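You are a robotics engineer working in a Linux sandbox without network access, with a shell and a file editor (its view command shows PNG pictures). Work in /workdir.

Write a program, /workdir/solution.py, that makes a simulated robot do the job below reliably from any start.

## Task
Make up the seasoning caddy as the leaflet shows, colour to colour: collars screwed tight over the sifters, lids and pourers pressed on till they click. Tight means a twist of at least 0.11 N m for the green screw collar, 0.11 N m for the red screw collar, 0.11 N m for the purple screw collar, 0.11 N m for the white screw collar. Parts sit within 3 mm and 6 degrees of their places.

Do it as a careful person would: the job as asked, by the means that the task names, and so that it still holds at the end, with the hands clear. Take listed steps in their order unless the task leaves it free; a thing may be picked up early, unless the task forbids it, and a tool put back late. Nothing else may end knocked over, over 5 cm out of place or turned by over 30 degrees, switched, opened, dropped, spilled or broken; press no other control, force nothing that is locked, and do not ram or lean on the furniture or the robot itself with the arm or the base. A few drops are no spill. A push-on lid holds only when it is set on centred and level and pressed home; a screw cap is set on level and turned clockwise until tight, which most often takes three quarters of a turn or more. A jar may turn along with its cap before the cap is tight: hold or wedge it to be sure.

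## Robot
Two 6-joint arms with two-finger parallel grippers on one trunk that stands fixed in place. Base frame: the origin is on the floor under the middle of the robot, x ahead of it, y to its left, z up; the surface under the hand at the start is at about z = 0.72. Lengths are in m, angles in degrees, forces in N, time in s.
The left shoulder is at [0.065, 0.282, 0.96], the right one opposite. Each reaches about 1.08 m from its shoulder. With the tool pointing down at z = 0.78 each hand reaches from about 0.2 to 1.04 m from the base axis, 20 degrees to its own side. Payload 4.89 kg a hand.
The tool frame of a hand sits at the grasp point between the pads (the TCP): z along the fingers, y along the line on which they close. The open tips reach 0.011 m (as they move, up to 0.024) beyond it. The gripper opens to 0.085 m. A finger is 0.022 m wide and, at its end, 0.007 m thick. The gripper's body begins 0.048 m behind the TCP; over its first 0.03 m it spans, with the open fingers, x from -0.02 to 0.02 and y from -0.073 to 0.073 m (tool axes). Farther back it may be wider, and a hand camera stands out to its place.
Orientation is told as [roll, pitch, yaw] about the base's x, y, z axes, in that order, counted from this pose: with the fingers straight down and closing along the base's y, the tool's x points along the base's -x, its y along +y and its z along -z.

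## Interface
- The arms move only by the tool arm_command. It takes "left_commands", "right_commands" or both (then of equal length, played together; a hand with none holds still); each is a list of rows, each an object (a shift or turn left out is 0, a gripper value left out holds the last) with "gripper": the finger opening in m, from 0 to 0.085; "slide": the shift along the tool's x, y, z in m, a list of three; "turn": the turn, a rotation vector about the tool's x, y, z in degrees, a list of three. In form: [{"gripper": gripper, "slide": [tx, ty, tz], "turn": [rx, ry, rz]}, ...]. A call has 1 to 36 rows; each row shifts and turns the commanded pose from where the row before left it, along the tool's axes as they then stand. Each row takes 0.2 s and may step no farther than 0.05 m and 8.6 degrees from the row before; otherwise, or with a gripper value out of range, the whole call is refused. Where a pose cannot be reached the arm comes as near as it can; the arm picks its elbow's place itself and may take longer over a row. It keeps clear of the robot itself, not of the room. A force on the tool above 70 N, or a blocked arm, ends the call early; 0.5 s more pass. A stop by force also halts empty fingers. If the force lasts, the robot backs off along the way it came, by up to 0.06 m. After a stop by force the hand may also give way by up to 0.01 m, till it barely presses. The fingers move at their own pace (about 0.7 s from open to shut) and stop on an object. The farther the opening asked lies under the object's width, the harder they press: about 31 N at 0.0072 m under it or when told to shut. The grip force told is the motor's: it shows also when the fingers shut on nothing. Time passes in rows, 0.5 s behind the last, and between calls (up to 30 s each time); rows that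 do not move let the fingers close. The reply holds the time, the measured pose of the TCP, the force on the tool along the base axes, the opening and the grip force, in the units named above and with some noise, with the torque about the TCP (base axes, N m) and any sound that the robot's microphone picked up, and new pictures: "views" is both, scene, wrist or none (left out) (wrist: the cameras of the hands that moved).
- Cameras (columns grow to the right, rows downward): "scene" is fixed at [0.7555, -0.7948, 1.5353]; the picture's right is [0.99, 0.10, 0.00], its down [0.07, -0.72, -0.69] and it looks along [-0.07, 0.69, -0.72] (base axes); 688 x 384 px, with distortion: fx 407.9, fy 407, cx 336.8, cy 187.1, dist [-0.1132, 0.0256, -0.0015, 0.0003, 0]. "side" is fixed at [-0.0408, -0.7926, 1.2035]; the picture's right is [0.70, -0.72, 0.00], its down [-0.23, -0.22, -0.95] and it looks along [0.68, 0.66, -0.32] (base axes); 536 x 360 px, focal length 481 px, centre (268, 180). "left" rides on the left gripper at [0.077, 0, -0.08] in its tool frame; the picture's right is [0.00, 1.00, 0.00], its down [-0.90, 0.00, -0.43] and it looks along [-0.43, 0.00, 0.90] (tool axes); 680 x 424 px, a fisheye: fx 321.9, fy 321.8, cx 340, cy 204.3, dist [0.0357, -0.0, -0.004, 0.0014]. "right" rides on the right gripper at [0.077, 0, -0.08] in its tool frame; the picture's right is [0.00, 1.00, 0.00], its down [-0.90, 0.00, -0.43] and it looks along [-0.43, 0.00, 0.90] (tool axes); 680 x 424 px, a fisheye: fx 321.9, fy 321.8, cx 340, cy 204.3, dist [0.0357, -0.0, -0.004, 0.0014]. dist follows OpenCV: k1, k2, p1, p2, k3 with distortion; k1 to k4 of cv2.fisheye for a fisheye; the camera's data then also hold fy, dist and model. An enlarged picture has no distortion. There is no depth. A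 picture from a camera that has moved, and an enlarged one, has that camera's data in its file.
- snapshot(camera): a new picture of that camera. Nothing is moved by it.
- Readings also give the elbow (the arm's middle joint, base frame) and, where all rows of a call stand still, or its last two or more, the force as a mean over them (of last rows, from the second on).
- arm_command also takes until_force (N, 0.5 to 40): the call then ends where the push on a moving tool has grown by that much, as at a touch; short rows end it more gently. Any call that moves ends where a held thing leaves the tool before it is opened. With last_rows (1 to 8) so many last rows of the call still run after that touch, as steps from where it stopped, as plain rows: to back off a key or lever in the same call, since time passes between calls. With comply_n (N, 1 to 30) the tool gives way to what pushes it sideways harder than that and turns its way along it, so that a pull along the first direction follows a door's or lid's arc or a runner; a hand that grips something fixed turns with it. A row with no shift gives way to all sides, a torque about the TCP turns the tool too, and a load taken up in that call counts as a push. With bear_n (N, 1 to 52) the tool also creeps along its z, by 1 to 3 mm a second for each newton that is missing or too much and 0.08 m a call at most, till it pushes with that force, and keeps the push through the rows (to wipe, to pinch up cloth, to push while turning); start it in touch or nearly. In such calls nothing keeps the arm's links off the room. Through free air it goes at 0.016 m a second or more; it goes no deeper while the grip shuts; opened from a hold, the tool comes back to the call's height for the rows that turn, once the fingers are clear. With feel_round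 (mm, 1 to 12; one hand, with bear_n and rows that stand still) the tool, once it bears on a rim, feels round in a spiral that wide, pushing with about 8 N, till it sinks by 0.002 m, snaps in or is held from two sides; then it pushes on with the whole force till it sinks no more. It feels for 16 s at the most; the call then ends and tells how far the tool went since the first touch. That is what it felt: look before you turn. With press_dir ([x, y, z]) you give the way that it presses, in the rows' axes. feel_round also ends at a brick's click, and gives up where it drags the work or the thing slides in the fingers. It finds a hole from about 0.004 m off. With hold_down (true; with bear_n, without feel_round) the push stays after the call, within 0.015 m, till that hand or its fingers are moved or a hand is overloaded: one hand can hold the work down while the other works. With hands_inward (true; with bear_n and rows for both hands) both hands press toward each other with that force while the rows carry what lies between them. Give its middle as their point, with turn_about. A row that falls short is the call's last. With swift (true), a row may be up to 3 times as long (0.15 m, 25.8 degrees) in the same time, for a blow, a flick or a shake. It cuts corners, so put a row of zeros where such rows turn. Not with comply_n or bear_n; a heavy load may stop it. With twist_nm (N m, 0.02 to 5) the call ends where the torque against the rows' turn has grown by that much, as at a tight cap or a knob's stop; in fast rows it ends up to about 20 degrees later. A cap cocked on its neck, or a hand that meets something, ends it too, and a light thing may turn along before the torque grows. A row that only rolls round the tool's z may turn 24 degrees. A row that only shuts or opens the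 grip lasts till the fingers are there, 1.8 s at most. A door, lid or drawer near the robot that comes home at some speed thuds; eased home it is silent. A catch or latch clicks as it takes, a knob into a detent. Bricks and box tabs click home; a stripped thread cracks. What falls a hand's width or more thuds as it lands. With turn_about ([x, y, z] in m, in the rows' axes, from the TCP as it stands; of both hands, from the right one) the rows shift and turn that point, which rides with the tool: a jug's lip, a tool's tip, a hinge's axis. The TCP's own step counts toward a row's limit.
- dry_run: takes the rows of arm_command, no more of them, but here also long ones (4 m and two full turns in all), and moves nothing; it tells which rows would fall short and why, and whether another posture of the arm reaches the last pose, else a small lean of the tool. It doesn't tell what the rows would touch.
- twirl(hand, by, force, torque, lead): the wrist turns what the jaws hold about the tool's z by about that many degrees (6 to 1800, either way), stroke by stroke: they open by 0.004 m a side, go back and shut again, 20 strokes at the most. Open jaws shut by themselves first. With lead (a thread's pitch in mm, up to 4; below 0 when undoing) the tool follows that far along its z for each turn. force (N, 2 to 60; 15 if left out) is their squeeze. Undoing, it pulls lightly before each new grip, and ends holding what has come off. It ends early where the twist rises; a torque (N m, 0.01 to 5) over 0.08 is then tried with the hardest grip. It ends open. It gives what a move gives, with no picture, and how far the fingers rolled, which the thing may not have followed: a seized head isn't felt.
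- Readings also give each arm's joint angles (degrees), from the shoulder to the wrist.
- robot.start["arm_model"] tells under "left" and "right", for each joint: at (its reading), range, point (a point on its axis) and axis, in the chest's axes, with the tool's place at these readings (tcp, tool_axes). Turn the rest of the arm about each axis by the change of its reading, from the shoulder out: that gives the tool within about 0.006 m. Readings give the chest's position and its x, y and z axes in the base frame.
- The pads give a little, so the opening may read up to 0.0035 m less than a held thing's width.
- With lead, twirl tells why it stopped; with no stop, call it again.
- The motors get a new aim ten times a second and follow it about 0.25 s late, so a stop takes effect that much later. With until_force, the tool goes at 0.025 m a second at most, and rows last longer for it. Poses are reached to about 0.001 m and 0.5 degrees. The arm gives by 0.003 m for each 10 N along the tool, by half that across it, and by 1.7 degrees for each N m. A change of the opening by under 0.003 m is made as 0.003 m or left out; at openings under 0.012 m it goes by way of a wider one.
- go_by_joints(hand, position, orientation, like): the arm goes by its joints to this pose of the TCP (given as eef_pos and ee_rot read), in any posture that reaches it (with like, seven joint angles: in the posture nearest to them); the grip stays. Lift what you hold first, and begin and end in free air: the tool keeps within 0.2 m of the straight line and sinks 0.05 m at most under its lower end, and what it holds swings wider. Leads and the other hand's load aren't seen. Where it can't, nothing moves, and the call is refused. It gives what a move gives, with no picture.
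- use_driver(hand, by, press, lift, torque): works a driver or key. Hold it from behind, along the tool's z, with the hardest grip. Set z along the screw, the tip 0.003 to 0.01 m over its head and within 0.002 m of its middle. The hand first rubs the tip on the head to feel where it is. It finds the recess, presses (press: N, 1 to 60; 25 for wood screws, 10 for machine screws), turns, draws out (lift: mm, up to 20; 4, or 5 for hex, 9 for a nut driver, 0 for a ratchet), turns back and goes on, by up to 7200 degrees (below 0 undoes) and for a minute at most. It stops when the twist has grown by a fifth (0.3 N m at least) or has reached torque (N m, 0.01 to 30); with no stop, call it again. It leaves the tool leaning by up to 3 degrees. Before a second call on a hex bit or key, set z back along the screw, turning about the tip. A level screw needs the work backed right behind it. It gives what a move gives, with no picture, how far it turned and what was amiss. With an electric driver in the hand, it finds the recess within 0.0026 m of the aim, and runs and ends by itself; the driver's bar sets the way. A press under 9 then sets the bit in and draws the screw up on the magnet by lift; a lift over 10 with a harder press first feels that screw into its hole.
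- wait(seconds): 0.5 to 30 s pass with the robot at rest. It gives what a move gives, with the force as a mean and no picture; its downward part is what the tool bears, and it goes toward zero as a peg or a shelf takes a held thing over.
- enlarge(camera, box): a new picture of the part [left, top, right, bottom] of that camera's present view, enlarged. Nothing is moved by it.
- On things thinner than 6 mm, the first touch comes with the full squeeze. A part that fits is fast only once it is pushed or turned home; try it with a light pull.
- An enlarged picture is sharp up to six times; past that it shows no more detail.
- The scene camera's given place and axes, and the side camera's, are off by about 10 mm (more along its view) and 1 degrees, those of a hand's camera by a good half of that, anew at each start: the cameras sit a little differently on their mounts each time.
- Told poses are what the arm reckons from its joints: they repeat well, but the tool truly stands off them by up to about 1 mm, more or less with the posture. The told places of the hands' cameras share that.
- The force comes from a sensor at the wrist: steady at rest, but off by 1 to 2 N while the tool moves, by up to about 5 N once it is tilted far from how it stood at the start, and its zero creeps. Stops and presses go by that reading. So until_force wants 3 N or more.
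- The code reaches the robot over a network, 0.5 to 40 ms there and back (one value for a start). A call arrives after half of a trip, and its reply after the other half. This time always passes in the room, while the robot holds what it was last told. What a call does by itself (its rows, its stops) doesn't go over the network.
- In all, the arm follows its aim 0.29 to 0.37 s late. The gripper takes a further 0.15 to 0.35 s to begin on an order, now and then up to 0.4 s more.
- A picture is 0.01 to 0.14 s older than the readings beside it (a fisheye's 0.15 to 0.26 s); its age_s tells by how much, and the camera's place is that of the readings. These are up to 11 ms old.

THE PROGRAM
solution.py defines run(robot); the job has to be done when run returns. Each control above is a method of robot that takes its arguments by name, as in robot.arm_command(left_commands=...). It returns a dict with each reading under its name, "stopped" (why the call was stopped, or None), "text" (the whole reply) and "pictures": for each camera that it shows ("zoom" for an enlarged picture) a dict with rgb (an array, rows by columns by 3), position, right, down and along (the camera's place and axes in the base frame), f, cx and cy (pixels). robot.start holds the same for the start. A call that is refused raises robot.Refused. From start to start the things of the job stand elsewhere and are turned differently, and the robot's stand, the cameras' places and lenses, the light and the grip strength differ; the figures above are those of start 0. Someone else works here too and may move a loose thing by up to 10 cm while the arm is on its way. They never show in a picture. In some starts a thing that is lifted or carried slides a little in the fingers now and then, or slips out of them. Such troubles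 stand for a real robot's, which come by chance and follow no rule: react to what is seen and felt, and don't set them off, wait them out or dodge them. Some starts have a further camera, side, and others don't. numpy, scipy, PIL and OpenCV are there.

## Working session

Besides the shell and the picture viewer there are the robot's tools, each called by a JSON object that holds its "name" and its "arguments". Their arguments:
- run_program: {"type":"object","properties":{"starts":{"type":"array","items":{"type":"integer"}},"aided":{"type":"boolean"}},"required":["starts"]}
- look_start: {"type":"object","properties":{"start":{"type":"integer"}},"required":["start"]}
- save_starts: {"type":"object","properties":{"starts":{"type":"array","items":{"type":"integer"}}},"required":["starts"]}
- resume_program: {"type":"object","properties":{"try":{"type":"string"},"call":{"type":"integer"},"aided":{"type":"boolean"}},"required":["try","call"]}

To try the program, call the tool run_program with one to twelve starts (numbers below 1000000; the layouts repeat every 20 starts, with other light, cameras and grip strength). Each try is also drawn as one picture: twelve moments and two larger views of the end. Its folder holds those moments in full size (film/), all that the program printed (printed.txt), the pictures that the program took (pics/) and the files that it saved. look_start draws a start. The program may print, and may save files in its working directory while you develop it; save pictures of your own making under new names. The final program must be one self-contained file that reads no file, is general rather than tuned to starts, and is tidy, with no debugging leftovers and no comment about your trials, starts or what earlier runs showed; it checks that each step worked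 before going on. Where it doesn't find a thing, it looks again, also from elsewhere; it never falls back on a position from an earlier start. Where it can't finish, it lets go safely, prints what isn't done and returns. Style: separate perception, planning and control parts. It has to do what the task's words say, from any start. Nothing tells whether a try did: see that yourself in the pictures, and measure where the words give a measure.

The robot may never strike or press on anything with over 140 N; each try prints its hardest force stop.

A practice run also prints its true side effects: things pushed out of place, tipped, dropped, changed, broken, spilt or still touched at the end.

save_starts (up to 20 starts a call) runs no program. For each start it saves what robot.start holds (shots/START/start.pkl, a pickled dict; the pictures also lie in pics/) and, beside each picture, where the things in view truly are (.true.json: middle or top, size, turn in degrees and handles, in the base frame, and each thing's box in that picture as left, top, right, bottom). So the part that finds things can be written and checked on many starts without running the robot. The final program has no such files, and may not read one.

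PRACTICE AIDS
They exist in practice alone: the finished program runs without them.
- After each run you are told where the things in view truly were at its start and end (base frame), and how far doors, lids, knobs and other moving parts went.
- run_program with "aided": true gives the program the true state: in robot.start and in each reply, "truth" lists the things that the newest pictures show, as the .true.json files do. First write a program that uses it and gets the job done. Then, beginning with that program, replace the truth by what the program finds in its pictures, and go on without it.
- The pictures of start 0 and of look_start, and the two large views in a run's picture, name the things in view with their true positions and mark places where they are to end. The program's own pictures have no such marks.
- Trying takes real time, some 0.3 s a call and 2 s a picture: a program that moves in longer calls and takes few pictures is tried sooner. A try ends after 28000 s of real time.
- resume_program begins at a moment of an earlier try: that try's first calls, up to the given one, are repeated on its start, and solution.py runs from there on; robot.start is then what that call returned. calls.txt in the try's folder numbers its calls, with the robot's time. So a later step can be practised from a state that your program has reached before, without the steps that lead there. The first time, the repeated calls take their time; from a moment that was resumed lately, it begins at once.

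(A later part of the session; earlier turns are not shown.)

```bash
cd /workdir && cat src/00_head.py src/10_things.py src/20_views.py
```

```text
"""Makes up the seasoning caddy in the leaflet's order.

Jars go into their pockets, then come sifters, screw collars and lids, then the cruets and their pourers.
The file has five parts: what the things look like, perception, planning, control, and the job itself.
Lengths are in metres and angles in radians unless a name or a robot call says otherwise.
"""
import copy
import itertools
import re
from dataclasses import dataclass, field

import cv2
import numpy as np
from scipy.optimize import least_squares
from scipy.spatial.transform import Rotation

# ======================================================================================================================
# The things
# ======================================================================================================================

TABLE = 0.72
UP = np.array([0.0, 0.0, 1.0])
WORK_AREA = (0.18, -0.70, 1.02, 0.42)  # least x, least y, greatest x, greatest y

CADDY_HALF = (0.131, 0.089)
CADDY_HEIGHT = 0.038
POCKET_PITCH = (0.082, 0.041)
POCKET_HALF = 0.0253
POCKET_FLOOR = 0.010
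TAG_ROW = 0.0785
TAG_HALF = (0.028, 0.007)
POCKETS = {"purple": (-1, 1), "brown": (0, 1), "white": (1, 1), "green": (-1, -1), "yellow": (0, -1), "red": (1, -1)}

LEAFLET_HALF_WIDTH = 0.21
LEAFLET_HEIGHT = 0.27
LEAFLET_LEAN = np.radians(30)
LEAFLET_DEPTH = 0.19  # from its lower edge to the wall that it stands against

SHAKER_COLOURS = ("white", "purple", "red", "green")
CRUET_COLOURS = ("brown", "yellow")
PAINT = {"white": (225, 225, 222), "purple": (105, 58, 150), "red": (200, 48, 42), "green": (60, 130, 54),
         "yellow": (226, 192, 45), "brown": (135, 84, 50), "oak": (180, 125, 75), "grey": (130, 130, 130)}

THREAD_PITCH = 0.003
THREAD_TRAVEL = 0.006  # from where a collar first rests on its jar to where it is tight
STEPS = ("jar", "sifter", "collar", "lid", "cruet", "pourer")
BASE_OF = {"sifter": "jar", "collar": "sifter", "lid": "collar", "pourer": "cruet"}
SEAT_HEIGHTS = {"sifter": 0.078, "collar": -0.002, "lid": 0.016, "pourer": 0.112}  # of its foot over its base's foot


@dataclass(frozen=True)
class Shape:
    """A kind of part as it stands upright, measured from the middle of its foot.

    A contour is (square or not, height, half width, where it shows). SIDE edges show on the side toward the camera;
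    so do TOP and FOOT edges, and all round from above or from below; UPPER and UNDER ones only from above or from
    below; an OUTLINE only against the background. The hull is made of rings given by the first three of these.
    """
    height: float
    radius: float
    contours: tuple
    hull: tuple
    band: tuple  # the heights between which its side is most plainly seen; on a bottle, those of the label
    colours: tuple
    attitudes: tuple  # in which it can rest on the table; the first is how it is laid out

    @property
    def square(self):
        return self.hull[0][0]


SIDE, TOP, FOOT, UPPER, UNDER, OUTLINE = range(6)
UPRIGHT, LYING, OVERTURNED = range(3)
POURER_CAP = 0.0204
SIFTER_PLUG = 0.0148
GLASS_CORNER = 0.0075
FILL_HALF = 0.0217
FILL_FOOT = (True, 0.004, FILL_HALF, FOOT)  # shows plainly only while a bottle lies on its side
SHAPES = {
    "jar": Shape(0.086, 0.024,
                 ((False, 0.086, 0.0159, TOP), (False, 0.086, 0.0189, TOP), (True, 0.0618, FILL_HALF, TOP),
                  (True, 0.0561, 0.024, SIDE), (True, 0.034, 0.024, SIDE), (True, 0.0015, 0.024, FOOT)),
                 ((True, 0, 0.024), (True, 0.033, 0.024), (True, 0.066, 0.024), (False, 0.086, 0.0195)),
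                 (0.034, 0.0561), SHAKER_COLOURS, (UPRIGHT, LYING)),
    "cruet": Shape(0.126, 0.024,
                   ((False, 0.126, 0.0075, TOP), (False, 0.1254, 0.0102, TOP), (False, 0.1118, 0.0135, TOP),
                    (True, 0.0795, FILL_HALF, TOP), (True, 0.0596, 0.024, SIDE), (True, 0.0375, 0.024, SIDE),
                    (True, 0.0012, 0.024, FOOT)),
                   ((True, 0, 0.024), (True, 0.045, 0.024), (True, 0.089, 0.024), (False, 0.126, 0.011)),
                   (0.0375, 0.0596), CRUET_COLOURS, (UPRIGHT, LYING)),
    "sifter": Shape(0.011, 0.019,
                    ((False, 0.0105, 0.01865, TOP), (False, 0.008, 0.01865, UNDER), (False, 0.0, 0.0138, UNDER)),
                    ((False, 0, SIFTER_PLUG), (False, 0.008, 0.0194), (False, 0.011, 0.0194)),
                    (0.008, 0.011), ("grey",), (UPRIGHT, OVERTURNED)),
    "collar": Shape(0.022, 0.0235,
                    ((False, 0.022, 0.0145, UPPER), (False, 0.022, 0.01735, UPPER), (False, 0.0159, 0.02295, TOP),
                     (False, 0.0, 0.0232, FOOT), (False, 0.0, 0.0205, UNDER)),
                    ((False, 0, 0.024), (False, 0.016, 0.024), (False, 0.022, 0.0185)),
                    (0, 0.016), SHAKER_COLOURS, (UPRIGHT, LYING, OVERTURNED)),
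    "lid": Shape(0.011, 0.0215,
                 ((False, 0.0109, 0.02055, TOP), (False, 0.0, 0.0216, FOOT), (False, 0.0, 0.0193, UNDER)),
                 ((False, 0, 0.022), (False, 0.011, 0.022)),
                 (0, 0.011), SHAKER_COLOURS, (UPRIGHT, LYING, OVERTURNED)),
    "pourer": Shape(0.0485, 0.014,
                    ((False, 0.0485, 0.0015, TOP), (False, 0.0485, 0.0024, OUTLINE), (False, POURER_CAP, 0.006, FOOT),
                     (False, POURER_CAP, 0.012, UPPER), (False, 0.0177, 0.0141, OUTLINE), (False, 0.0002, 0.0141, FOOT),
                     (False, 0.0012, 0.0105, UNDER)),
                    ((False, 0, 0.0145), (False, POURER_CAP, 0.0145), (False, 0.0485, 0.003)),
                    (0, POURER_CAP), CRUET_COLOURS, (LYING, UPRIGHT)),
}
PAINTED_RINGS = {  # (height, radius) of circles on which a part shows its colour: upright, and overturned
    "sifter": (((0.011, 0.0155), (0.011, 0.0165)), ((0, 0.005), (0, 0.01))),
    "collar": (((0.022, 0.016), (0.016, 0.021)), ((0, 0.022),)),
    "lid": (((0.011, 0.004), (0.011, 0.0115), (0.011, 0.017)), ((0, 0.02), (0.008, 0.004))),
}


def unit(v):
    return v / np.linalg.norm(v, axis=-1, keepdims=True)


def turn(axis, angle):
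    """The rotation matrix about an axis, given by its letter or as a unit vector."""
    axis = np.eye(3)["xyz".index(axis)] if isinstance(axis, str) else axis
    return Rotation.from_rotvec(axis * angle).as_matrix()


def level_gap(a, b):
    """The distance between two points as seen from above."""
    return np.hypot(a[0] - b[0], a[1] - b[1])


def wrap(angle, period=2 * np.pi):
    return (angle + period / 2) % period - period / 2


@dataclass
class Pose:
    p: np.ndarray
    R: np.ndarray = field(default_factory=lambda: np.eye(3))

    @staticmethod
    def flat(x, y, z=TABLE, yaw=0.0):
        return Pose(np.array([x, y, z], float), turn("z", yaw))

    @property
    def yaw(self):
        return np.arctan2(-self.R[0, 1], self.R[1, 1])

    def __matmul__(self, other):
        return Pose(self.p + self.R @ other.p, self.R @ other.R)

    def inverse(self):
        return Pose(-self.R.T @ self.p, self.R.T)

    def to_world(self, points):
        return np.asarray(points) @ self.R.T + self.p

    def to_local(self, points):
        return (np.asarray(points) - self.p) @ self.R

    def shifted(self, shift):
        return Pose(self.p + shift, self.R)

    def nudged(self, step):
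        """Shifted by step[:3] and turned by step[3:], both along its own axes."""
        return self @ Pose(np.asarray(step[:3], float), Rotation.from_rotvec(step[3:6]).as_matrix())


@dataclass(eq=False)
class Thing:
    kind: str
    colour: str
    pose: Pose
    score: float = 0.0

    @property
    def shape(self):
        return SHAPES[self.kind]

    @property
    def attitude(self):
        rise = self.pose.R[2, 2]
        return LYING if abs(rise) < 0.35 else UPRIGHT if rise > 0 else OVERTURNED

    @property
    def slant(self):
        """The sine of the angle between its axis and the vertical."""
        return np.hypot(*self.pose.R[:2, 2])

    @property
    def leaning(self):
        return 0.05 < self.slant < 0.998

    @property
    def heading(self):
        """The way in which the top of a lying or leaning part points."""
        return np.arctan2(self.pose.R[1, 2], self.pose.R[0, 2])

    @property
    def length(self):
        """From its foot to its top, not counting a spout."""
        return POURER_CAP if self.kind == "pourer" else self.shape.height

    @property
    def middle(self):
        return self.pose.to_world(UP * self.length / 2)

    def outline(self):
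        """Points all round the part, in rings from its foot to its top."""
        angles = np.radians(np.arange(22.5 / 2, 360, 22.5))
        circle = np.stack([np.cos(angles), np.sin(angles), 0 * angles], 1)
        marks = (-1, -0.5, 0, 0.5, 1)
        square = np.array([(x, y, 0) for x in marks for y in marks if 1 in (abs(x), abs(y))])
        return self.pose.to_world(np.concatenate([(square if is_square else circle) * half + UP * height
                                                  for is_square, height, half in self.shape.hull]))

    def at(self, pose):
        return Thing(self.kind, self.colour, pose, self.score)

    def turned_round(self):
        """This part with its band in the same place and its top toward the other side."""
        return self.at(self.pose @ Pose(UP * sum(self.shape.band), turn("x", np.pi)))

    def resting(self, spot, R):
        """This part as it would rest on the table with its middle over the spot, turned to R."""
        turned = self.at(Pose(np.zeros(3), R))
        reach = self.length / 2 * abs(R[2, 2]) + self.shape.radius * turned.slant
        return self.at(Pose(np.append(spot, TABLE + reach) - turned.middle, R))

    def settled(self):
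        """The rotation nearest to its own in which the part can rest."""
        axis = self.pose.R[:, 2]
        level = (UP, turn("z", self.heading)[:, 0], -UP)[self.attitude]
        return Rotation.from_quat([*np.cross(axis, level), 1 + axis @ level]).as_matrix() @ self.pose.R

    def turned_about_middle(self, R):
        """This part with its middle in the same place, turned to R."""
        return self.at(Pose(self.middle - R[:, 2] * self.length / 2, R))

    def crowds(self, other, distance):
        """Whether two parts are too near for both to be there; one that leans needs less than that distance."""
        return level_gap(self.middle, other.middle) < distance * (0.55 if self.leaning or other.leaning else 1)

    def __str__(self):
        return self.kind if self.kind == "sifter" else f"{self.colour} {self.kind}"


def on_table(kind, attitude, spot, yaw, score):
    """A part of no colour as yet with its middle over the spot; it leans where the attitude is no whole number."""
    R = turn("z", yaw) @ turn("y", attitude * np.pi / 2)
    return Thing(kind, "", Pose(np.zeros(3), R), score).resting(spot, R)


def pocket_pose(caddy, colour):
    column, row = POCKETS[colour]
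    return caddy @ Pose(np.array([column * POCKET_PITCH[0], row * POCKET_PITCH[1], POCKET_FLOOR]))


CAMERA_IN_TOOL = Pose(np.array([0.077, 0.0, -0.08]), turn("y", np.radians(-25.5)) @ turn("z", np.pi / 2))
PALM = np.array([(-0.02, -0.04, -0.06), (0.02, 0.04, -0.048)])


def hand_boxes(opening):
    """The hand as boxes (low corner, high corner) in the tool frame; the first four are the fingers."""
    half = opening / 2
    tip = fingertip(opening)
    right = [((-0.011, half, tip - 0.032), (0.011, half + 0.009, tip)),
             ((-0.014, half - 0.004, tip - 0.052), (0.014, half + 0.024, tip - 0.032)),
             ((-0.020, 0.0, -0.095), (0.020, max(half + 0.032, 0.066), tip - 0.048))]
    boxes = []
    for low, high in right:
        boxes += [(low, high), ((low[0], -high[1], low[2]), (high[0], -low[1], high[2]))]
    boxes += [((-0.056, -0.040, -0.21), (0.040, 0.040, -0.075)), ((0.040, -0.016, -0.125), (0.102, 0.016, -0.075))]
    return np.array(boxes)


def fingertip(opening):
    """How far the fingertips reach beyond the TCP: their linkage carries them forward as they close."""
    return np.sqrt(0.0575 ** 2 - (opening / 2 - 0.0057) ** 2) - 0.033


# ======================================================================================================================
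# Perception: pictures and edge fitting
# ======================================================================================================================

class View:
    """An enlarged picture of a hand's camera, with the camera's pose and a mask of what the fingers hide."""

    def __init__(self, picture, hand, tool, opening):
        self.hand, self.tool, self.opening = hand, tool, opening
        self.rgb = picture["rgb"]
        self.focus, self.centre = picture["f"], np.array([picture["cx"], picture["cy"]])
        self.camera = self.told = tool @ CAMERA_IN_TOOL
        self.smooth = cv2.GaussianBlur(self.rgb.astype(np.float32), (0, 0), 1.2)
        self.clear = self.finger_mask(0.010)

    def mounted(self, error):
        """This view with its camera moved on its mount by a shift and a turn along the tool's axes."""
        view = copy.copy(self)
        R = self.tool.R
        view.camera = Pose(self.told.p + R @ error[:3], Rotation.from_rotvec(R @ error[3:]).as_matrix() @ self.told.R)
        return view

    def calibrated(self, error):
        view = self.mounted(error)
        view.clear = view.finger_mask(0.0008)
        return view

    def finger_mask(self, margin):
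        mask = np.ones(self.rgb.shape[:2], np.uint8)
        for low, high in [*hand_boxes(self.opening)[:4], PALM]:
            self.blank(mask, self.tool.to_world(list(itertools.product(*zip(low - margin, high + margin)))))
        mask[:3] = mask[-3:] = mask[:, :3] = mask[:, -3:] = 0
        return mask

    def blank(self, mask, points):
        cv2.fillConvexPoly(mask, cv2.convexHull(self.project(points).clip(-2e4, 2e4).astype(np.int32)), 0)

    def without(self, things):
        """This view with whatever these things hide masked out."""
        view = copy.copy(self)
        view.clear = self.clear.copy()
        for thing in things:
            self.blank(view.clear, thing.outline())
        return view

    def project(self, points):
        local = self.camera.to_local(points)
        return self.focus * local[..., :2] / np.maximum(local[..., 2:], 1e-3) + self.centre

    def rays(self, pixels):
        slope = (np.asarray(pixels) - self.centre) / self.focus
        return unit(np.concatenate([slope, np.ones_like(slope[..., :1])], -1) @ self.camera.R.T)

    def colours(self, pixels):
        return cv2.remap(self.smooth, pixels.astype(np.float32), None, cv2.INTER_LINEAR, None, cv2.BORDER_REPLICATE)

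    def sees(self, pixels):
        return cv2.remap(self.clear, pixels.astype(np.float32), None, cv2.INTER_NEAREST) > 0

    def pixels_per_metre(self, point):
        return self.focus / self.camera.to_local(point)[2]


@dataclass
class Edges:
    """Points on the edges of a model, their directions, and how much each one counts."""
    points: np.ndarray
    tangents: np.ndarray
    weights: np.ndarray

    @staticmethod
    def joined(parts):
        return Edges(*(np.concatenate([getattr(part, name) for part in parts])
                       for name in ("points", "tangents", "weights")))

    def placed(self, pose):
        return Edges(pose.to_world(self.points), self.tangents @ pose.R.T, self.weights)


def line_edges(start, end, count):
    start, end = np.asarray(start, float), np.asarray(end, float)
    return Edges(np.linspace(start, end, count), np.tile(unit(end - start), (count, 1)), np.ones(count))


def rectangle_edges(middle, half_x, half_y, corner, count):
    sides = []
    for sign in (-1, 1):
        sides.append(line_edges((corner - half_x, sign * half_y, 0), (half_x - corner, sign * half_y, 0), count))
        sides.append(line_edges((sign * half_x, corner - half_y, 0), (sign * half_x, half_y - corner, 0), count))
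    return Edges.joined(sides).placed(Pose(np.asarray(middle, float)))


def contour_edges(square, height, half):
    if square:
        return rectangle_edges(UP * height, half, half, 0.006, 14)
    angles = np.linspace(0, 2 * np.pi, 56, endpoint=False)
    outward = np.stack([np.cos(angles), np.sin(angles), 0 * angles], 1)
    return Edges(outward * half + UP * height, np.cross(UP, outward), np.ones(len(angles)))


def flank_edges(eye, low, high, low_radius, high_radius):
    """The two outlines of a cone about the z axis, as seen from the eye."""
    lines = []
    for sign in (-1, 1):
        spread = np.arccos(min(1.0, low_radius / np.hypot(eye[0], eye[1])))
        angle = np.arctan2(eye[1], eye[0]) + sign * spread
        outward = np.array([np.cos(angle), np.sin(angle), 0])
        lines.append(line_edges(outward * low_radius + UP * low, outward * high_radius + UP * high, 14))
    return Edges.joined(lines)


def square_flanks(eye, low, high, half):
    """The left and right outlines of a square prism with rounded corners, as seen from the eye."""
    inset = half - GLASS_CORNER
    lines = []
    for corner in itertools.product((-inset, inset), (-inset, inset), (0,)):
        both = flank_edges(eye - corner, low, high, GLASS_CORNER, GLASS_CORNER).placed(Pose(np.array(corner)))
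        lines += [(both.points[0], both.points[13]), (both.points[14], both.points[27])]
    bearings = [wrap(np.arctan2(*(foot - eye)[1::-1]) - np.arctan2(-eye[1], -eye[0])) for foot, _ in lines]
    return Edges.joined([line_edges(*lines[pick(bearings)], 14) for pick in (np.argmin, np.argmax)])


def showing(where, facing, from_above):
    """Which points of a contour show, by how squarely the part's side faces the camera there."""
    if where == OUTLINE:
        return (facing < -0.08) & (facing > -0.7) if from_above else facing > 0.08
    all_round = where in ((TOP, UPPER) if from_above else (FOOT, UNDER))
    return all_round | ((facing > 0.08) & (where in (SIDE, TOP, FOOT)))


def spout_flanks(eye):
    """The outlines of a pourer's spout, as far as its cap does not hide them."""
    edges = flank_edges(eye, 0.032, 0.047, 0.0038, 0.0025)
    if eye[2] < POURER_CAP:
        crossing = eye + (edges.points - eye) * (POURER_CAP - eye[2]) / (edges.points[:, 2:] - eye[2])
        edges.weights *= np.hypot(*crossing[:, :2].T) > SHAPES["pourer"].radius
    return edges


def part_edges(kind, pose, view, above=-1.0):
    """The edges of a part that a view can show; contours lower than `above` are taken as hidden."""
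    shape, eye = SHAPES[kind], pose.to_local(view.camera.p)
    lying = abs(pose.R[2, 2]) < 0.5
    parts = []
    for square, height, half, where in shape.contours + (FILL_FOOT,) * int(shape.square and lying):
        if height < above:
            continue
        edges = contour_edges(square, height, half)
        outward = np.cross(edges.tangents, UP)
        outward *= np.sign((outward * edges.points).sum(1))[:, None]
        edges.weights = 1.0 * showing(where, (unit(eye - edges.points) * outward).sum(1), eye[2] > height)
        if half < 0.007:
            edges.weights *= np.sqrt(half / 0.014) * (eye[2] > 0.06) * (half * view.pixels_per_metre(pose.p) > 5)
        parts.append(edges)
    if shape.square and above < shape.band[0]:
        flanks = [square_flanks(eye, shape.band[0] + 0.001, shape.band[1] - 0.001, shape.radius + 0.0002)]
        if lying:
            flanks.append(square_flanks(eye, 0.008, shape.band[0] - 0.004, FILL_HALF))
        parts.append(Edges.joined(flanks))
        parts[-1].weights *= np.hypot(*eye[:2]) > 0.05
    if kind == "pourer":
        parts += [flank_edges(eye, 0.002, 0.016, 0.0141, 0.0141), spout_flanks(eye)]
    return Edges.joined(parts).placed(pose)


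def caddy_edges():
    tags = [rectangle_edges((column * POCKET_PITCH[0], row * TAG_ROW, CADDY_HEIGHT + 0.0004), *TAG_HALF, 0.002, 9)
            for column, row in POCKETS.values()]
    return Edges.joined(tags + [rectangle_edges(UP * CADDY_HEIGHT, *CADDY_HALF, 0.004, 24)])


def nearest_edges(view, edges, reach):
    """Searches across each projected model edge. Returns the picture's edge points, their normals and weights."""
    pixels = view.project(edges.points)
    along = unit(view.project(edges.points + 1e-4 * edges.tangents) - pixels + 1e-9)
    across = along[:, ::-1] * (1, -1)
    offsets = np.arange(-round(reach) - 2, round(reach) + 3.0)
    line = pixels[:, None] + offsets[:, None] * across[:, None]
    profile = sum(view.colours(line + step * along[:, None]) for step in (-2.5, 0, 2.5)) / 3
    slope = np.linalg.norm(profile[:, 2:] - profile[:, :-2], axis=2)
    before, here, after, offsets = slope[:, :-2], slope[:, 1:-1], slope[:, 2:], offsets[2:-2]
    peaks = here * (here >= before) * (here >= after)
    best = np.argmax(np.sqrt(peaks) * np.exp(-(offsets / reach) ** 2), axis=1)
    a, b, c, peak = (values[np.arange(len(best)), best] for values in (before, here, after, peaks))
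    shift = offsets[best] + np.clip(0.5 * (a - c) / np.minimum(a - 2 * b + c, -1e-6), -0.5, 0.5)
    found = pixels + shift[:, None] * across
    counts = edges.weights * (view.sees(pixels[None]) & view.sees(found[None]))[0]
    return found, across, counts * peak ** 2 / (peak ** 2 + 16), counts


def align(scene, spreads, reaches):
    """Finds the parameters, near zero by their spreads, at which the model's edges lie on the pictures' edges.

    scene(parameters) gives pairs of a view and the edges in it. The reaches, in metres, narrow the search step by
    step. Also returns the share of the model's visible edges that the pictures bear out.
    """
    spreads = np.asarray(spreads, float)
    free = np.flatnonzero(spreads)
    x = np.zeros(len(spreads))
    for reach in reaches:
        pairs = scene(x)
        scales = [view.pixels_per_metre(edges.points.mean(0)) for view, edges in pairs]
        spans = [float(np.clip(reach * scale, 2, 60)) for scale in scales]
        found, across, weights, counts = map(np.concatenate, zip(*(
            nearest_edges(view, edges, span) for (view, edges), span in zip(pairs, spans))))
        spans = np.repeat(spans, [len(edges.points) for _, edges in pairs])

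        def gaps(parameters):
            pixels = np.concatenate([view.project(edges.points) for view, edges in scene(parameters)])
            return ((pixels - found) * across).sum(1) / (0.3 * spans)

        gap = gaps(x)
        slopes = np.stack([(gaps(x + 0.01 * step) - gap) / 0.01 for step in np.diag(spreads)[free]], 1)
        step = np.zeros(len(free))
        for _ in range(6):
            trust = weights / (1 + (gap + slopes @ step) ** 2)
            step = -np.linalg.solve(slopes.T @ (trust[:, None] * slopes) + np.eye(len(free)),
                                    slopes.T @ (trust * gap) + x[free] / spreads[free])
        x[free] += step * spreads[free]
    borne_out = weights * (abs(gap + slopes @ step) < 1.5)
    return x, borne_out.sum() / max(counts.sum(), 30)


def best_alignment(scene, spreads, reaches, starts):
    """Like align, but where the fit is not good it begins again from these other parameters and keeps the best."""
    best = align(scene, spreads, reaches)
    for start in starts:
        if best[1] > 0.8:
            break
        x, quality = align(lambda x: scene(start + x), spreads, reaches)
        if quality > best[1] + 0.04:
            best = (start + x, quality)
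    return best


def ring_of_starts(distance):
    return [distance * turn("z", angle)[:, 0] for angle in np.radians(np.arange(0, 360, 45))]
```

```bash
cd /workdir && cat src/40_detect.py
```

```text
# ======================================================================================================================
# Perception: finding the parts
# ======================================================================================================================

AS_LAID_OUT = [(kind, SHAPES[kind].attitudes[0]) for kind in STEPS]


def after_a_fall(fallen):
    """The kinds and attitudes to look for where a part of this kind may have fallen; one bottle can fell another."""
    return AS_LAID_OUT + [(kind, attitude) for kind, shape in SHAPES.items() for attitude in shape.attitudes[1:]
                          if kind == fallen or (shape.square and SHAPES[fallen].square)]


def propped_up(kind):
    """The attitudes, in quarter turns from upright, in which a flat part may lean against something."""
    return [(kind, degrees / 90) for degrees in (20, 38, 55, 125, 142, 160) if kind in PAINTED_RINGS]


def edge_field(picture):
    """Sharp edges as (cos, sin) of twice their normal's angle and a strength, all between -1 and 1."""
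    logs = np.log(picture + 20)
    along_x, along_y = (cv2.Sobel(logs, -1, *order, scale=1 / 8) for order in ((1, 0), (0, 1)))
    xx, yy, xy = ((a * b) @ np.ones(3, np.float32) for a, b in ((along_x,) * 2, (along_y,) * 2, (along_x, along_y)))
    power = xx + yy
    floor = 0.0012 + 0.7 * cv2.GaussianBlur(power, (0, 0), 3)
    return np.dstack([xx - yy, 2 * xy, power]) / (power + floor)[..., None]


def outline_match(edge_map, edges, step):
    """How well the edges, taken as flat, lie on the edge field when they are put at each cell."""
    size = int(np.abs(edges.points[:, :2]).max() / step) + 3
    angles = 2 * np.arctan2(edges.tangents[:, 0], -edges.tangents[:, 1])
    columns, rows = np.round(edges.points[:, :2] / step + size).astype(int).T
    score = 0
    for channel, values in enumerate((np.cos(angles), np.sin(angles))):
        kernel = np.zeros((2 * size + 1,) * 2, np.float32)
        np.add.at(kernel, (rows, columns), values / len(values))
        score = score + cv2.filter2D(edge_map[..., channel], -1, kernel, borderType=0)
    return score


def peaks(score, least, spacing):
    tops = (score >= least) & (score == cv2.dilate(score, np.ones((spacing, spacing))))
    return sorted(zip(*np.nonzero(tops)), key=lambda cell: -score[cell])


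def standing_outline(kind, attitude):
    """What shows all round an upright or overturned part from above: layers of (height, flat edges, weight, yaws)."""
    shape = SHAPES[kind]
    shown = (TOP, UPPER, OUTLINE) if attitude == UPRIGHT else (FOOT, UNDER)
    contours = [contour[:3] for contour in shape.contours if contour[3] in shown and contour[2] > 0.007]
    ring_weight = (0.4 if shape.square else 1) / sum(not square for square, _, _ in contours)
    return [(height if attitude == UPRIGHT else shape.height - height, contour_edges(square, 0, half),
             0.6 if square else ring_weight, np.radians(np.arange(0, 90 if square else 1, 6)))
            for square, height, half in contours]


def lying_outline(kind):
    """Such layers for a part on its side, round its middle and with its top toward x."""
    shape, yaws = SHAPES[kind], np.radians(np.arange(0, 360, 10))
    radius = shape.radius
    if kind == "pourer":
        cap = rectangle_edges((0, 0, 0), POURER_CAP / 2, radius, 0.002, 12)
        spout = [line_edges((0.017, side * 0.0042, 0), (0.037, side * 0.0025, 0), 10) for side in (-1, 1)]
        return [(radius, Edges.joined([cap, *spout]), 1, yaws)]
    ends = np.subtract(shape.band, shape.height / 2)
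    rims = [line_edges((x, -0.7 * radius, 0), (x, 0.7 * radius, 0), 20) for x in ends]
    flanks = [line_edges((ends[0], y, 0), (ends[1], y, 0), 10) for y in (-radius, radius)]
    heights = (2 * radius, 1.8 * radius) if shape.square else (1.85 * radius, radius)
    return [(heights[0], Edges.joined(rims), 0.6, yaws), (heights[1], Edges.joined(flanks), 0.4, yaws)]


def leaning_outline(kind, attitude):
    """Such layers for a flat part that leans toward x: those of its upper end, tilted and cut into slices."""
    end = UPRIGHT if attitude < LYING else OVERTURNED
    tilted = on_table(kind, attitude, (0, 0), 0, 0).pose @ on_table(kind, end, (0, 0), 0, 0).pose.inverse()
    layers = []
    for height, ring, weight, _ in standing_outline(kind, end):
        edges = ring.placed(tilted @ Pose.flat(0, 0, TABLE + height))
        heights = np.round((edges.points[:, 2] - TABLE) / 0.004) * 0.004
        for level in np.unique(heights):
            cut = heights == level
            layers.append((level, Edges(edges.points[cut], edges.tangents[cut], edges.weights[cut]),
                           weight * cut.mean(), np.radians(np.arange(0, 360, 20))))
    return layers


def outline_layers(kind, attitude):
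    if attitude == LYING:
        return lying_outline(kind)
    return standing_outline(kind, attitude) if attitude in (UPRIGHT, OVERTURNED) else leaning_outline(kind, attitude)


def propose(views, area, sought, floor):
    """Rough poses at which the outlines of the sought kinds and attitudes show at their heights over the floor."""
    plan = Plan(area, 0.001)
    fields, proposals = {}, []
    for kind, attitude in sought:
        layers = outline_layers(kind, attitude)
        scores = np.float32(0)
        for height, edges, weight, yaws in layers:
            if height not in fields:
                fields[height] = plan.mean(views, floor + height, edge_field)[0]
            scores = scores + weight * np.stack([
                outline_match(fields[height], edges.placed(Pose.flat(0, 0, 0, yaw)), plan.step) for yaw in yaws])
        score, best_yaw = scores.max(0), max((layer[3] for layer in layers), key=len)[scores.argmax(0)]
        if kind == "pourer":
            yellowness = cv2.blur(plan.mean(views, floor + SHAPES[kind].radius, tint)[0][..., 1], (13, 13))
            score = score * (yellowness > np.median(yellowness) + 0.3)
        proposals += [on_table(kind, attitude, plan.place(*cell), best_yaw[cell], score[cell])
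                      for cell in peaks(score, 0.17 if attitude == LYING else 0.2, 21)[:30]]
    proposals += [guess.turned_round() for guess in proposals if guess.attitude == LYING and guess.kind != "pourer"]
    return [guess.at(guess.pose.shifted(UP * floor)) for guess in proposals]


def best_views(views, point, count):
    """The views that show a point most nearly from above, with room round it."""
    ring = point + 0.025 * np.array([[0, 0, 0], [1, 0, 0], [-1, 0, 0], [0, 1, 0], [0, -1, 0]])
    seeing = [view for view in views if view.sees(view.project(ring)[None]).all()]
    return sorted(seeing, key=lambda view: np.linalg.norm(view.camera.p - point))[:count]


def fit_on_table(thing, views, reaches=(0.003, 0.002, 0.0015, 0.001), starts=()):
    """The thing slid and turned on its support until its edges fit the views, with the fit's quality as its score.

    Of a part that leans, the height and the tilt are fitted too.
    """
    middle, tilt_axis = thing.middle, turn("z", thing.heading)[:, 1]

    def pose(x):
        R = turn("z", x[2]) @ turn(tilt_axis, x[4])
        return Pose(middle + (x[0], x[1], x[3]) + R @ (thing.pose.p - middle), R @ thing.pose.R)

    spreads = (0.005, 0.005, 0.1 * (thing.shape.square or thing.slant > 0.05), 0.002 * thing.leaning,
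               0.1 * thing.leaning)
    x, quality = best_alignment(lambda x: [(view, part_edges(thing.kind, pose(x), view)) for view in views],
                                spreads, reaches, [np.append(start, (0, 0)) for start in starts])
    return Thing(thing.kind, thing.colour, pose(x), quality)


def fit_seated(thing, view, above):
    """A seated part slid and turned until its edges, from this height on it upward, fit the view."""
    def pose(x):
        return thing.pose.nudged((x[0], x[1], 0, 0, 0, x[2]))

    spreads = (0.002, 0.002, 0.08 * (thing.shape.square and above < thing.shape.height / 2))
    x, quality = best_alignment(lambda x: [(view, part_edges(thing.kind, pose(x), view, above))], spreads,
                                (0.002, 0.0015, 0.001, 0.0007, 0.0005, 0.0005), ring_of_starts(0.0025))
    return Thing(thing.kind, thing.colour, pose(x), quality)


def paint_points(thing, view):
    """Points on a part, in the world, where the view shows its colour."""
    shape = thing.shape
    if not shape.square and thing.kind != "pourer" and thing.attitude != LYING:
        rings = PAINTED_RINGS[thing.kind][thing.attitude == OVERTURNED]
        return thing.pose.to_world(np.concatenate([contour_edges(False, *ring).points for ring in rings]))
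    heights = np.linspace(0.038, 0.051, 5) if shape.square else np.linspace(0.003, min(thing.length - 0.003, 0.014), 5)
    band = Edges.joined([contour_edges(shape.square, height, shape.radius) for height in heights])
    outward = np.cross(band.tangents, UP)
    outward *= np.sign((outward * band.points).sum(1))[:, None]
    facing = (unit(thing.pose.to_local(view.camera.p) - band.points) * outward).sum(1)
    return thing.pose.to_world(band.points[facing > 0.15])


def paint_of(thing, views):
    """A part's tint against the table's; None if the views do not show it."""
    samples = []
    for view in views:
        pixels = view.project(paint_points(thing, view))[None]
        if pixels.size and view.sees(pixels).sum() > 20:
            samples.append(tint(view.colours(pixels)[view.sees(pixels)]) - table_tint(view))
    return np.median(np.concatenate(samples), axis=0) if samples else None


def ring_tints(thing, view, radius):
    """The tints round a circle in the plane of whichever end of a part is up."""
    ring = contour_edges(False, thing.shape.height * (thing.attitude == UPRIGHT), radius)
    return tint(view.colours(view.project(thing.pose.to_world(ring.points))[None]))[0]


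def ring_step(thing, views, inner, outer):
    """How much the tint changes between two such circles, all the way round and not only where a shadow ends."""
    steps = np.concatenate([ring_tints(thing, view, outer) - ring_tints(thing, view, inner) for view in views])
    return np.linalg.norm(np.median(steps, axis=0))


def shows_sieve(thing, views):
    """Whether the lightness goes up and down twelve times round what would be a sifter's outer ring of holes."""
    waves = abs(np.fft.rfft([ring_tints(thing, view, 0.0115)[:, 2] for view in views])) / 28
    return (waves[:, 12] > 3 * (0.003 + np.sqrt((waves[:, [7, 8, 9, 15, 16, 17]] ** 2).mean(1)))).any()


def looks_hollow(thing, views):
    """Whether a lid shows a dark ring between its middle and its rim, as it does when it lies open end up."""
    return min(ring_step(thing, views, 0.011, 0.0165), ring_step(thing, views, 0.0165, 0.0197)) > 0.12


def filled_at_foot(thing, views):
    """Whether a lying bottle shows its contents, yellower or darker than empty glass, toward its supposed foot."""
    spots = thing.pose.to_world(np.outer((0.012, sum(thing.shape.band) - 0.012), UP)) + UP * 0.012
    foot, top = np.mean([tint(view.colours(view.project(spots)[None]))[0] for view in views], axis=0) @ (0, 1, -0.3)
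    return foot > top + 0.05


def stands_out(thing, paint, view):
    """Whether a small part's colour ends round it, as that of a piece of wood would not."""
    pixels = view.project(thing.middle + contour_edges(False, 0, thing.shape.radius + 0.012).points)
    gaps = (tint(view.colours(pixels[None]))[0] - table_tint(view) - paint)[:, :2]
    return np.mean(np.linalg.norm(gaps, axis=1) < 0.45 * np.hypot(*paint[:2])) < 0.15


def colour_name(paint, choices):
    """Which of the colours a tint is, or None."""
    chroma, hue = np.hypot(paint[0], paint[1]), np.arctan2(paint[1], paint[0])
    if "white" in choices and chroma < 0.17:
        return "white" if paint[2] > -0.1 else None
    gaps = {name: abs(wrap(hue - np.arctan2(*tint(PAINT[name])[1::-1]))) for name in choices if name != "white"}
    name = min(gaps, key=gaps.get)
    return name if chroma > 0.12 and gaps[name] < np.radians(28) else None


def has_its_marks(thing, paint, views):
    """Whether the views show what sets a part in this attitude apart from others of much the same outline."""
    chroma = np.hypot(*paint[:2])
    if thing.shape.square:
        return thing.attitude == UPRIGHT or (colour_name(paint, POCKETS) in thing.shape.colours
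                                             and filled_at_foot(thing, views))
    if thing.kind == "pourer":
        return chroma > 0.3 and any(stands_out(thing, paint, view) for view in views)
    if thing.attitude == LYING:
        return chroma > 0.3 or paint[2] > 0.15
    if (chroma < 0.17 and shows_sieve(thing, views)) != ((thing.kind, thing.attitude) == ("sifter", UPRIGHT)):
        return False
    if thing.kind == "sifter":
        return chroma < 0.17
    if thing.kind == "collar":
        return ring_step(thing, views, 0.004, 0.016 if thing.attitude == UPRIGHT else 0.022) > 0.25
    return looks_hollow(thing, views) == (thing.attitude == OVERTURNED)


def identify(thing, views):
    """Names the colour of a fitted part; None where the pictures do not show such a part after all."""
    paint = paint_of(thing, views)
    if paint is None or not has_its_marks(thing, paint, views):
        return None
    return "grey" if thing.kind == "sifter" else colour_name(paint, thing.shape.colours)


def least_fit(thing, view):
    """The quality of a fit from which on a close view bears a part out; undersides, flanks and glass show few edges."""
    if thing.pose.to_local(view.camera.p)[2] < 0:
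        return 0.28
    return 0.35 if thing.shape.square or thing.attitude != UPRIGHT else 0.45


def looks_like(thing, view):
    """Whether a close view, with the hand's shadow in it, leaves a part's colour and marks as they were seen before."""
    paint = paint_of(thing, [view])
    if paint is None:
        return True
    if (thing.kind, thing.attitude) == ("sifter", UPRIGHT):
        return shows_sieve(thing, [view])
    if (thing.kind, thing.attitude) == ("lid", UPRIGHT) and looks_hollow(thing, [view]):
        return False
    if thing.colour in ("white", "grey"):
        return np.hypot(*paint[:2]) < 0.25
    return colour_name(paint, [name for name in thing.shape.colours if name != "white"]) == thing.colour


def detect(views, area, sought, ruled_out, floor=0.0):
    """The parts of the sought kinds and attitudes within the area, surest first.

    They rest on a floor this high over the table; ruled_out(point) bars a place.
    """
    found = []
    for guess in sorted(propose(views, area, sought, floor), key=lambda guess: -guess.score):
        seeing = best_views(views, guess.middle, 5)
        if not seeing or ruled_out(guess.middle):
            continue
        if any(other.score > guess.score + 0.85 and guess.crowds(other, 0.03) for other in found):
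            continue
        thing = fit_on_table(guess, seeing)
        if thing.score < 0.55 and identify(thing, seeing):
            thing = fit_on_table(guess, seeing, starts=ring_of_starts(0.004))
        thing.colour = identify(thing, seeing) if thing.score > 0.25 else None
        if thing.colour:
            quality = np.median([fit_on_table(thing, [view], (0.002, 0.0015, 0.001)).score for view in seeing[:3]])
            thing.score = guess.score + quality
            if quality > (0.32 if thing.shape.square and thing.attitude == LYING else 0.38) and thing.score > 0.68:
                found.append(thing)
    kept = []
    for thing in sorted(found, key=lambda thing: -thing.score):
        if not any(thing.crowds(other, 0.9 * (thing.shape.radius + other.shape.radius)) for other in kept):
            kept.append(thing)
    return kept


def leaflet_edges():
    half, top = LEAFLET_HALF_WIDTH, np.array([np.tan(LEAFLET_LEAN), 0, 1]) * LEAFLET_HEIGHT
    sides = [line_edges((0, side, 0) + 0.05 * top, (0, side, 0) + 0.5 * top, 20) for side in (-half, half)]
    return Edges.joined(sides + [line_edges((0, 0.01 - half, 0), (0, half - 0.01, 0), 40)])


def find_leaflet(views, caddy):
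    """The middle of the leaflet's lower edge, with x toward its back, and the quality of the fit.

    That edge shows as a long step up to white with print behind it, somewhere beyond the caddy.
    """
    def step_up(picture):
        light = np.pad(tint(picture)[..., 2:], ((0, 0), (3, 2), (0, 0)), mode="edge")
        return np.clip(light[:, 5:] - light[:, :-5], 0, 0.4)

    plan = Plan(WORK_AREA, 0.002)
    printed = cv2.blur(plan.mean(views, 0.03, edge_field)[0][..., 2], (25, 1))
    evidence = plan.mean(views, 0.004, step_up)[0][..., 0] * np.minimum(np.pad(printed, ((0, 0), (0, 22)))[:, 22:], 0.2)
    evidence *= plan.x > caddy.p[0] + CADDY_HALF[1]
    along = np.arange(-135, 136)
    yaws = np.radians(np.arange(-20, 20.1, 0.5))
    score, best_yaw = np.zeros_like(evidence), np.zeros_like(evidence)
    for yaw in yaws:
        kernel = np.zeros((len(along),) * 2, np.float32)
        rows, columns = (np.round(along * factor).astype(int) + 135 for factor in (np.cos(yaw), -np.sin(yaw)))
        kernel[rows, columns] = np.where(abs(along) * plan.step < LEAFLET_HALF_WIDTH, 1, -1)
        here = cv2.filter2D(evidence, -1, kernel, borderType=0)
        best_yaw[here > score] = yaw
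        score = np.maximum(score, here)
    fits = []
    for cell in peaks(score, 0.4 * score.max(), 21)[:4]:
        guess = Pose.flat(*plan.place(*cell), yaw=best_yaw[cell])
        near = sorted(views, key=lambda view: np.linalg.norm(view.camera.p - guess.p))[:8]
        x, quality = align(lambda x: [(view, leaflet_edges().placed(guess.nudged(x))) for view in near],
                           (0.005, 0.02, 0, 0, 0, 0.02), (0.02, 0.015, 0.01, 0.006, 0.004, 0.003))
        fits.append((guess.nudged(x), quality))
    return max(fits, key=lambda fit: fit[1])


def bare_table(views, area):
    """A plan of the area, and for each cell how far it is from anything that is not seen as smooth table."""
    plan = Plan(area, 0.002)
    edges, count = plan.mean(views, 0.005, edge_field)
    busy = (cv2.blur(edges[..., 2], (3, 3)) > 0.22) | (count == 0)
    busy[[0, -1]] = busy[:, [0, -1]] = True
    return plan, cv2.distanceTransform((~busy).astype(np.uint8), cv2.DIST_L2, 5) * plan.step


def fit_in_hand(thing, view):
    """How a held part sits in the tool frame, sought near how it sat before, and the quality of the fit.

    One picture tells little about depth and tilt, so these are left as they were unless it shows a clear change.
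    """
    grip = thing.pose
    pivot = Pose(grip.to_world(UP * np.clip(grip.to_local(np.zeros(3))[2], 0, thing.shape.height)))
    about_pivot = pivot.inverse() @ grip
    free = np.array([0.003, 0.001, 0.003, 0.01, 0.05, 0.01 * (thing.shape.square or abs(grip.R[2, 2]) < 0.9)])

    def held(x):
        return pivot.nudged(x) @ about_pivot

    def scene(x):
        return [(view, part_edges(thing.kind, view.tool @ held(x), view))]

    reaches = (0.002, 0.0015, 0.001, 0.0007, 0.0005)
    steady = align(scene, free * (1, 1, 0, 0, 0, 1), reaches)
    slides = [(*(-0.003 * steps * view.tool.R[2, ::2]), 0) for steps in sorted(range(-5, 9), key=abs)]
    slides += itertools.product((0, -0.003, 0.003), (0, 0.003, 0.007, -0.003), (0, -0.15, 0.15))
    starts = [np.array([along, 0, down, 0, tilt, 0]) for along, down, tilt in slides] if steady[1] < 0.7 else []
    best = best_alignment(scene, free, reaches, starts)
    slight = abs(best[0][2]) < 0.0012 and abs(best[0][4]) < np.radians(2.5)
    x, quality = steady if steady[1] > best[1] - (0.1 if slight else 0.0) else best
    return held(x), quality
```

```bash
cd /workdir && cat src/65_cell.py src/70_look.py
```

```text
# ======================================================================================================================
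# Control: both arms in the scene
# ======================================================================================================================

SURVEY_HEIGHT = TABLE + 0.36
PARKING = {"right": (0.42, -0.60), "left": (0.38, 0.64)}


class Cell:
    """The two arms and the scene that they share. One arm works at a time while the other waits at its side."""

    def __init__(self, robot):
        readings = dict(robot.start)
        self.arms = [Arm(robot, hand, readings) for hand in PARKING]
        self.scene = None
        self.done = set()  # the places, as (kind, colour), whose parts have been fastened and checked
        self.twist = 0.0  # the turn of the wrist to prefer, so that a new attempt comes from another side

    @property
    def worker(self):
        """The arm that assembles; the other one only brings parts within its reach."""
        return self.arms[0]

    def park(self, arm):
        spot = hand_pose((*PARKING[arm.hand], SURVEY_HEIGHT), 0)
        if pose_gap(arm.pose, spot)[0] > 0.01:
            self.follow(arm, spot)

    def make_way_for(self, arm):
        for other in self.arms:
            if other is not arm:
                self.park(other)

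    def follow(self, arm, target):
        if self.scene is None:
            arm.rise(target.p[2])
            arm.move(target)
            return
        path = arm.held and plan_path(self.scene, arm.chain, arm.pose, target, arm.body(), loaded=True)
        if not (path and arm.can_follow(path)):
            path = plan_path(self.scene, arm.chain, arm.pose, target, arm.body())
        if path is None:
            raise Setback(f"no clear way for the {arm.hand} arm")
        for pose in path:
            arm.move(pose, pace=0.7 if arm.held else 1.0)

    def travel(self, arm, target):
        self.make_way_for(arm)
        self.follow(arm, target)

    def choose(self, arm, poses, body, target=None):
        """The best of the tool poses that the arm has room and reach for, or None."""
        for pose in roomiest(self.scene, arm.chain, poses, body, target, self.twist)[:8]:
            self.make_way_for(arm)
            path = plan_path(self.scene, arm.chain, arm.pose, pose, body)
            if path and arm.can_follow(path):
                return pose
        return None


# ======================================================================================================================
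# The job: looking
# ======================================================================================================================

SURVEY_ROWS = (0.42, 0.59, 0.76)
SURVEY_COLUMNS = {"right": (-0.5, -0.3, -0.1), "left": (0.28, 0.09)}
SURVEY_SHIFTS = ((0.03, 0.08), (-0.04, -0.07))


def tour(cell, shift):
    """Pictures of the whole table from high up; each arm takes those of its side, the worker last."""
    views = []
    for arm in cell.arms[::-1]:
        for index, y in enumerate(SURVEY_COLUMNS[arm.hand]):
            for x in SURVEY_ROWS[::(-1) ** index]:
                spot = hand_pose((x + shift[0], y + shift[1], SURVEY_HEIGHT), 0)
                if cell.scene is None or cell.scene.room_for(arm.chain, [spot], arm.body()) > 0.02:
                    cell.travel(arm, spot)
                    views.append(arm.look_below())
    return views


def caddy_views(cell, arm, caddy, swing):
    """Pictures of the whole caddy with the hand turned either way, and with it shifted to either side."""
    cell.make_way_for(arm)
    views = []
    for twist, aside in ((-swing, 0), (0, -0.11), (0, 0.11), (swing, 0)):
        yaw = arm.chain.bearing(caddy.p) + twist
        outward = caddy.p + turn("z", yaw) @ (-0.04, aside, 0) - arm.chain.base
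        outward *= min(1.0, 0.78 / np.hypot(*outward[:2]))
        arm.move(hand_pose((*(arm.chain.base + outward)[:2], TABLE + 0.31), yaw))
        views.append(arm.look(caddy_edges().placed(caddy).points))
    return views


def calibrate_from_afar(cell, arm, caddy):
    """Learns how the arm's camera sits on its mount. Returns the views used and the caddy's pose as they show it."""
    for swing in np.radians((85, 70, 100)):
        views = caddy_views(cell, arm, caddy, swing)
        error, fitted, quality = exact_mount(views, *rough_mount(views, caddy))
        if quality > 0.7:
            arm.mount_error = error
            return views, fitted
        caddy = search_caddy(views[-2:])[0]
    raise Setback(f"the {arm.hand} camera does not show the caddy clearly")


def calibrate_from_near(cell, far_views):
    """Refines the mount of the worker's camera with views of the empty caddy from as near as it will see the parts."""
    arm, scene = cell.worker, cell.scene
    for least in (0.85, 0.75, 0.65):
        views = []
        for yaw in arm.chain.bearing(scene.caddy.p) + np.radians((150, 75, 0, -75, -150)):
            spot = hand_pose(scene.caddy.p + UP * 0.1, yaw)
            if scene.room_for(arm.chain, [spot], arm.body()) > 0.015:
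                cell.travel(arm, spot)
                views.append(arm.look(caddy_edges().placed(scene.caddy).points))
        error, caddy, quality = exact_mount(far_views + views, arm.mount_error, scene.caddy)
        if quality > least:
            arm.mount_error, scene.caddy = error, caddy
            return
        find_caddy(cell)
        far_views, scene.caddy = calibrate_from_afar(cell, arm, scene.caddy)


def learn_scene(cell, views):
    """Finds the caddy in views of the whole table, calibrates both cameras on it, and finds the leaflet and parts."""
    caddy, _ = search_caddy(views)
    cell.arms.sort(key=lambda arm: np.linalg.norm(arm.chain.base - caddy.p))
    far_views, caddy = calibrate_from_afar(cell, cell.worker, caddy)
    calibrate_from_afar(cell, cell.arms[1], caddy)
    errors = {arm.hand: arm.mount_error for arm in cell.arms}
    views = [view.calibrated(errors[view.hand]) for view in views]
    leaflet, quality = find_leaflet(views, caddy)
    if quality < 0.3:
        raise Setback("the leaflet, which the arms have to keep clear of, is not to be seen")
    cell.scene = Scene(caddy, leaflet)
    cell.scene.take_in(detect(views, WORK_AREA, AS_LAID_OUT, cell.scene.ruled_out))
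    cell.scene.mark_spots(*bare_table(views, WORK_AREA))
    calibrate_from_near(cell, far_views)


def first_survey(cell):
    for shift in ((0, 0), *SURVEY_SHIFTS):
        try:
            learn_scene(cell, tour(cell, shift))
            return
        except Setback as trouble:
            print(f"Looking again: {trouble}.")
    raise Stuck("the pictures do not show where things stand")


def survey_again(cell, shift, kind):
    cell.scene.take_in(detect(tour(cell, shift), WORK_AREA, after_a_fall(kind), cell.scene.ruled_out))


def views_round(cell, point):
    """Pictures of the table round a point from a few places above it."""
    arm = min(cell.arms, key=lambda arm: max(np.hypot(*(point - arm.chain.base)[:2]), 0.75))
    body = arm.body()
    views = []
    for angle in np.radians((0, 120, 240)):
        eye = point[:2] + 0.07 * turn("z", angle)[:2, 0]
        yaw = arm.chain.bearing(eye)
        outward = turn("z", yaw)[:2, 0]
        wanted = np.hypot(*(eye - arm.chain.base[:2])) + CAMERA_IN_TOOL.p[0]
        for reach in np.clip(wanted, 0.42, 0.82) - np.arange(0, 0.25, 0.04):
            spot = hand_pose((*(arm.chain.base[:2] + reach * outward), TABLE + 0.27), yaw)
            if cell.scene.room_for(arm.chain, [spot], body) > 0.02:
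                cell.travel(arm, spot)
                views.append(arm.look_below().without(arm.load()))
                break
    return views


def look_round(cell, thing):
    """Takes anew what lies near the place where a part last was."""
    views = views_round(cell, thing.middle)
    if views:
        cell.scene.take_in(detect(views, around(thing.middle, 0.17), after_a_fall(thing.kind), cell.scene.ruled_out))


def look_in_odd_places(cell, kind, point):
    """Looks round a point for a small part that leans against something or lies on top of the caddy."""
    scene, views, area = cell.scene, views_round(cell, point), around(point, 0.17)
    if views and not SHAPES[kind].square:
        found = detect(views, area, after_a_fall(kind) + propped_up(kind), scene.ruled_out)
        found += detect(views, area, [(kind, attitude) for attitude in SHAPES[kind].attitudes], scene.off_caddy,
                        CADDY_HEIGHT)
        scene.take_in([thing for thing in found if thing.kind == kind])


def find(cell, kind, colour):
    """The loose part for this place. If none is known, the table is looked over, then the places where one got lost."""
    scene = cell.scene
    for shift in SURVEY_SHIFTS:
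        if scene.likeliest(kind, colour) is None:
            survey_again(cell, shift, kind)
        for lost in [thing for thing in scene.lost[::-1] if thing.kind == kind][:4]:
            if scene.likeliest(kind, colour) is None:
                look_in_odd_places(cell, kind, lost.middle + np.append(shift, 0) / 3)
    thing = scene.likeliest(kind, colour)
    if thing is None:
        raise Stuck(f"no {kind} for the {colour} place is to be seen")
    return thing


def find_caddy(cell):
    """Looks for the caddy in the neighbourhood of where it was."""
    scene = cell.scene
    views = views_round(cell, scene.caddy.p)
    yaws = scene.caddy.yaw + np.radians(np.arange(-60, 61, 4))
    rough, _ = match_caddy(views, around(scene.caddy.p, 0.3), yaws, 0.004)
    rough, _ = match_caddy(views, around(rough.p, 0.19), rough.yaw + np.radians(np.arange(-4, 5)), 0.002)
    hiding = [Thing(kind, colour, rough @ pose) for (kind, colour), pose in scene.seated.items()]
    caddy, quality = fit_caddy([view.without(hiding) for view in views], rough)
    if quality > 0.6:
        scene.caddy = caddy


def track_caddy(scene, arm):
    """Takes the caddy's pose anew from where the hand is."""
    view = arm.look(caddy_edges().placed(scene.caddy).points)
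    hiding = scene.seated_things() + scene.loose + arm.load()
    caddy, quality = fit_caddy([view.without(hiding)], scene.caddy)
    if quality < 0.6:
        raise CaddyMoved("the caddy is not where it was")
    scene.caddy = caddy


def confirm(scene, arm, thing):
    """Takes a loose part's pose anew from where the hand is."""
    view = arm.look(thing.outline())
    view = view.without(scene.in_front_of(thing, view.camera.p))
    fitted = fit_on_table(thing, [view], (0.003, 0.002, 0.0015, 0.001, 0.001),
                          ring_of_starts(0.004) + ring_of_starts(0.009))
    if fitted.score < least_fit(thing, view) or not looks_like(fitted, view):
        raise Missing(thing)
    thing.pose = fitted.pose


def seen_in_hand(arm):
    """Takes anew how the held part sits in the fingers. Returns whether the picture shows that."""
    part = arm.held
    if not arm.gripping():
        raise Setback(f"the {part} is not in the fingers")
    placed, = arm.load()
    view = arm.look(placed.outline())
    pose, quality = fit_in_hand(part, view)
    seen = quality > least_fit(placed, view)
    if seen:
        part.pose = pose
    return seen


def check_hold(arm):
    """Makes sure that the held part is seen, and that the fingertips would not reach its place before it does."""
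    part = arm.held
    seen = seen_in_hand(arm)
    if not seen or part.pose.to_local(UP * fingertip(arm.opening))[2] < TIP_HEIGHTS[part.kind] - 0.0025:
        raise BadHold(f"the {part} has shifted in the fingers")


def measure_seated(scene, arm, kind, colour):
    """Takes anew where in the caddy a seated part stands, by its top. Returns whether it is seen there."""
    thing = scene.seated_thing(kind, colour)
    top = thing.pose.to_world(contour_edges(False, thing.length, thing.shape.radius).points)
    view = arm.look(top).without(arm.load())
    fitted = fit_seated(thing, view, above=-1 if kind in ("lid", "pourer") else thing.length - 0.007)
    seen = fitted.score > least_fit(thing, view) and bool(arm.held or looks_like(fitted, view) or kind != "sifter")
    if seen:
        scene.seat(kind, colour, fitted.pose)
    return seen


def jar_skew(scene, arm, colour):
    """How far a seated jar is turned from square in its pocket, by its label; None if that is not seen."""
    jar = scene.seated_thing("jar", colour)
    hiding = [scene.seated_thing(*key) for key in scene.seated if key != ("jar", colour) and key[1] == colour]
    fitted = fit_seated(jar, arm.look(jar.outline()).without(hiding), above=CADDY_HEIGHT - POCKET_FLOOR)
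    return wrap(fitted.pose.yaw - scene.caddy.yaw, np.pi / 2) if fitted.score > 0.4 else None
```

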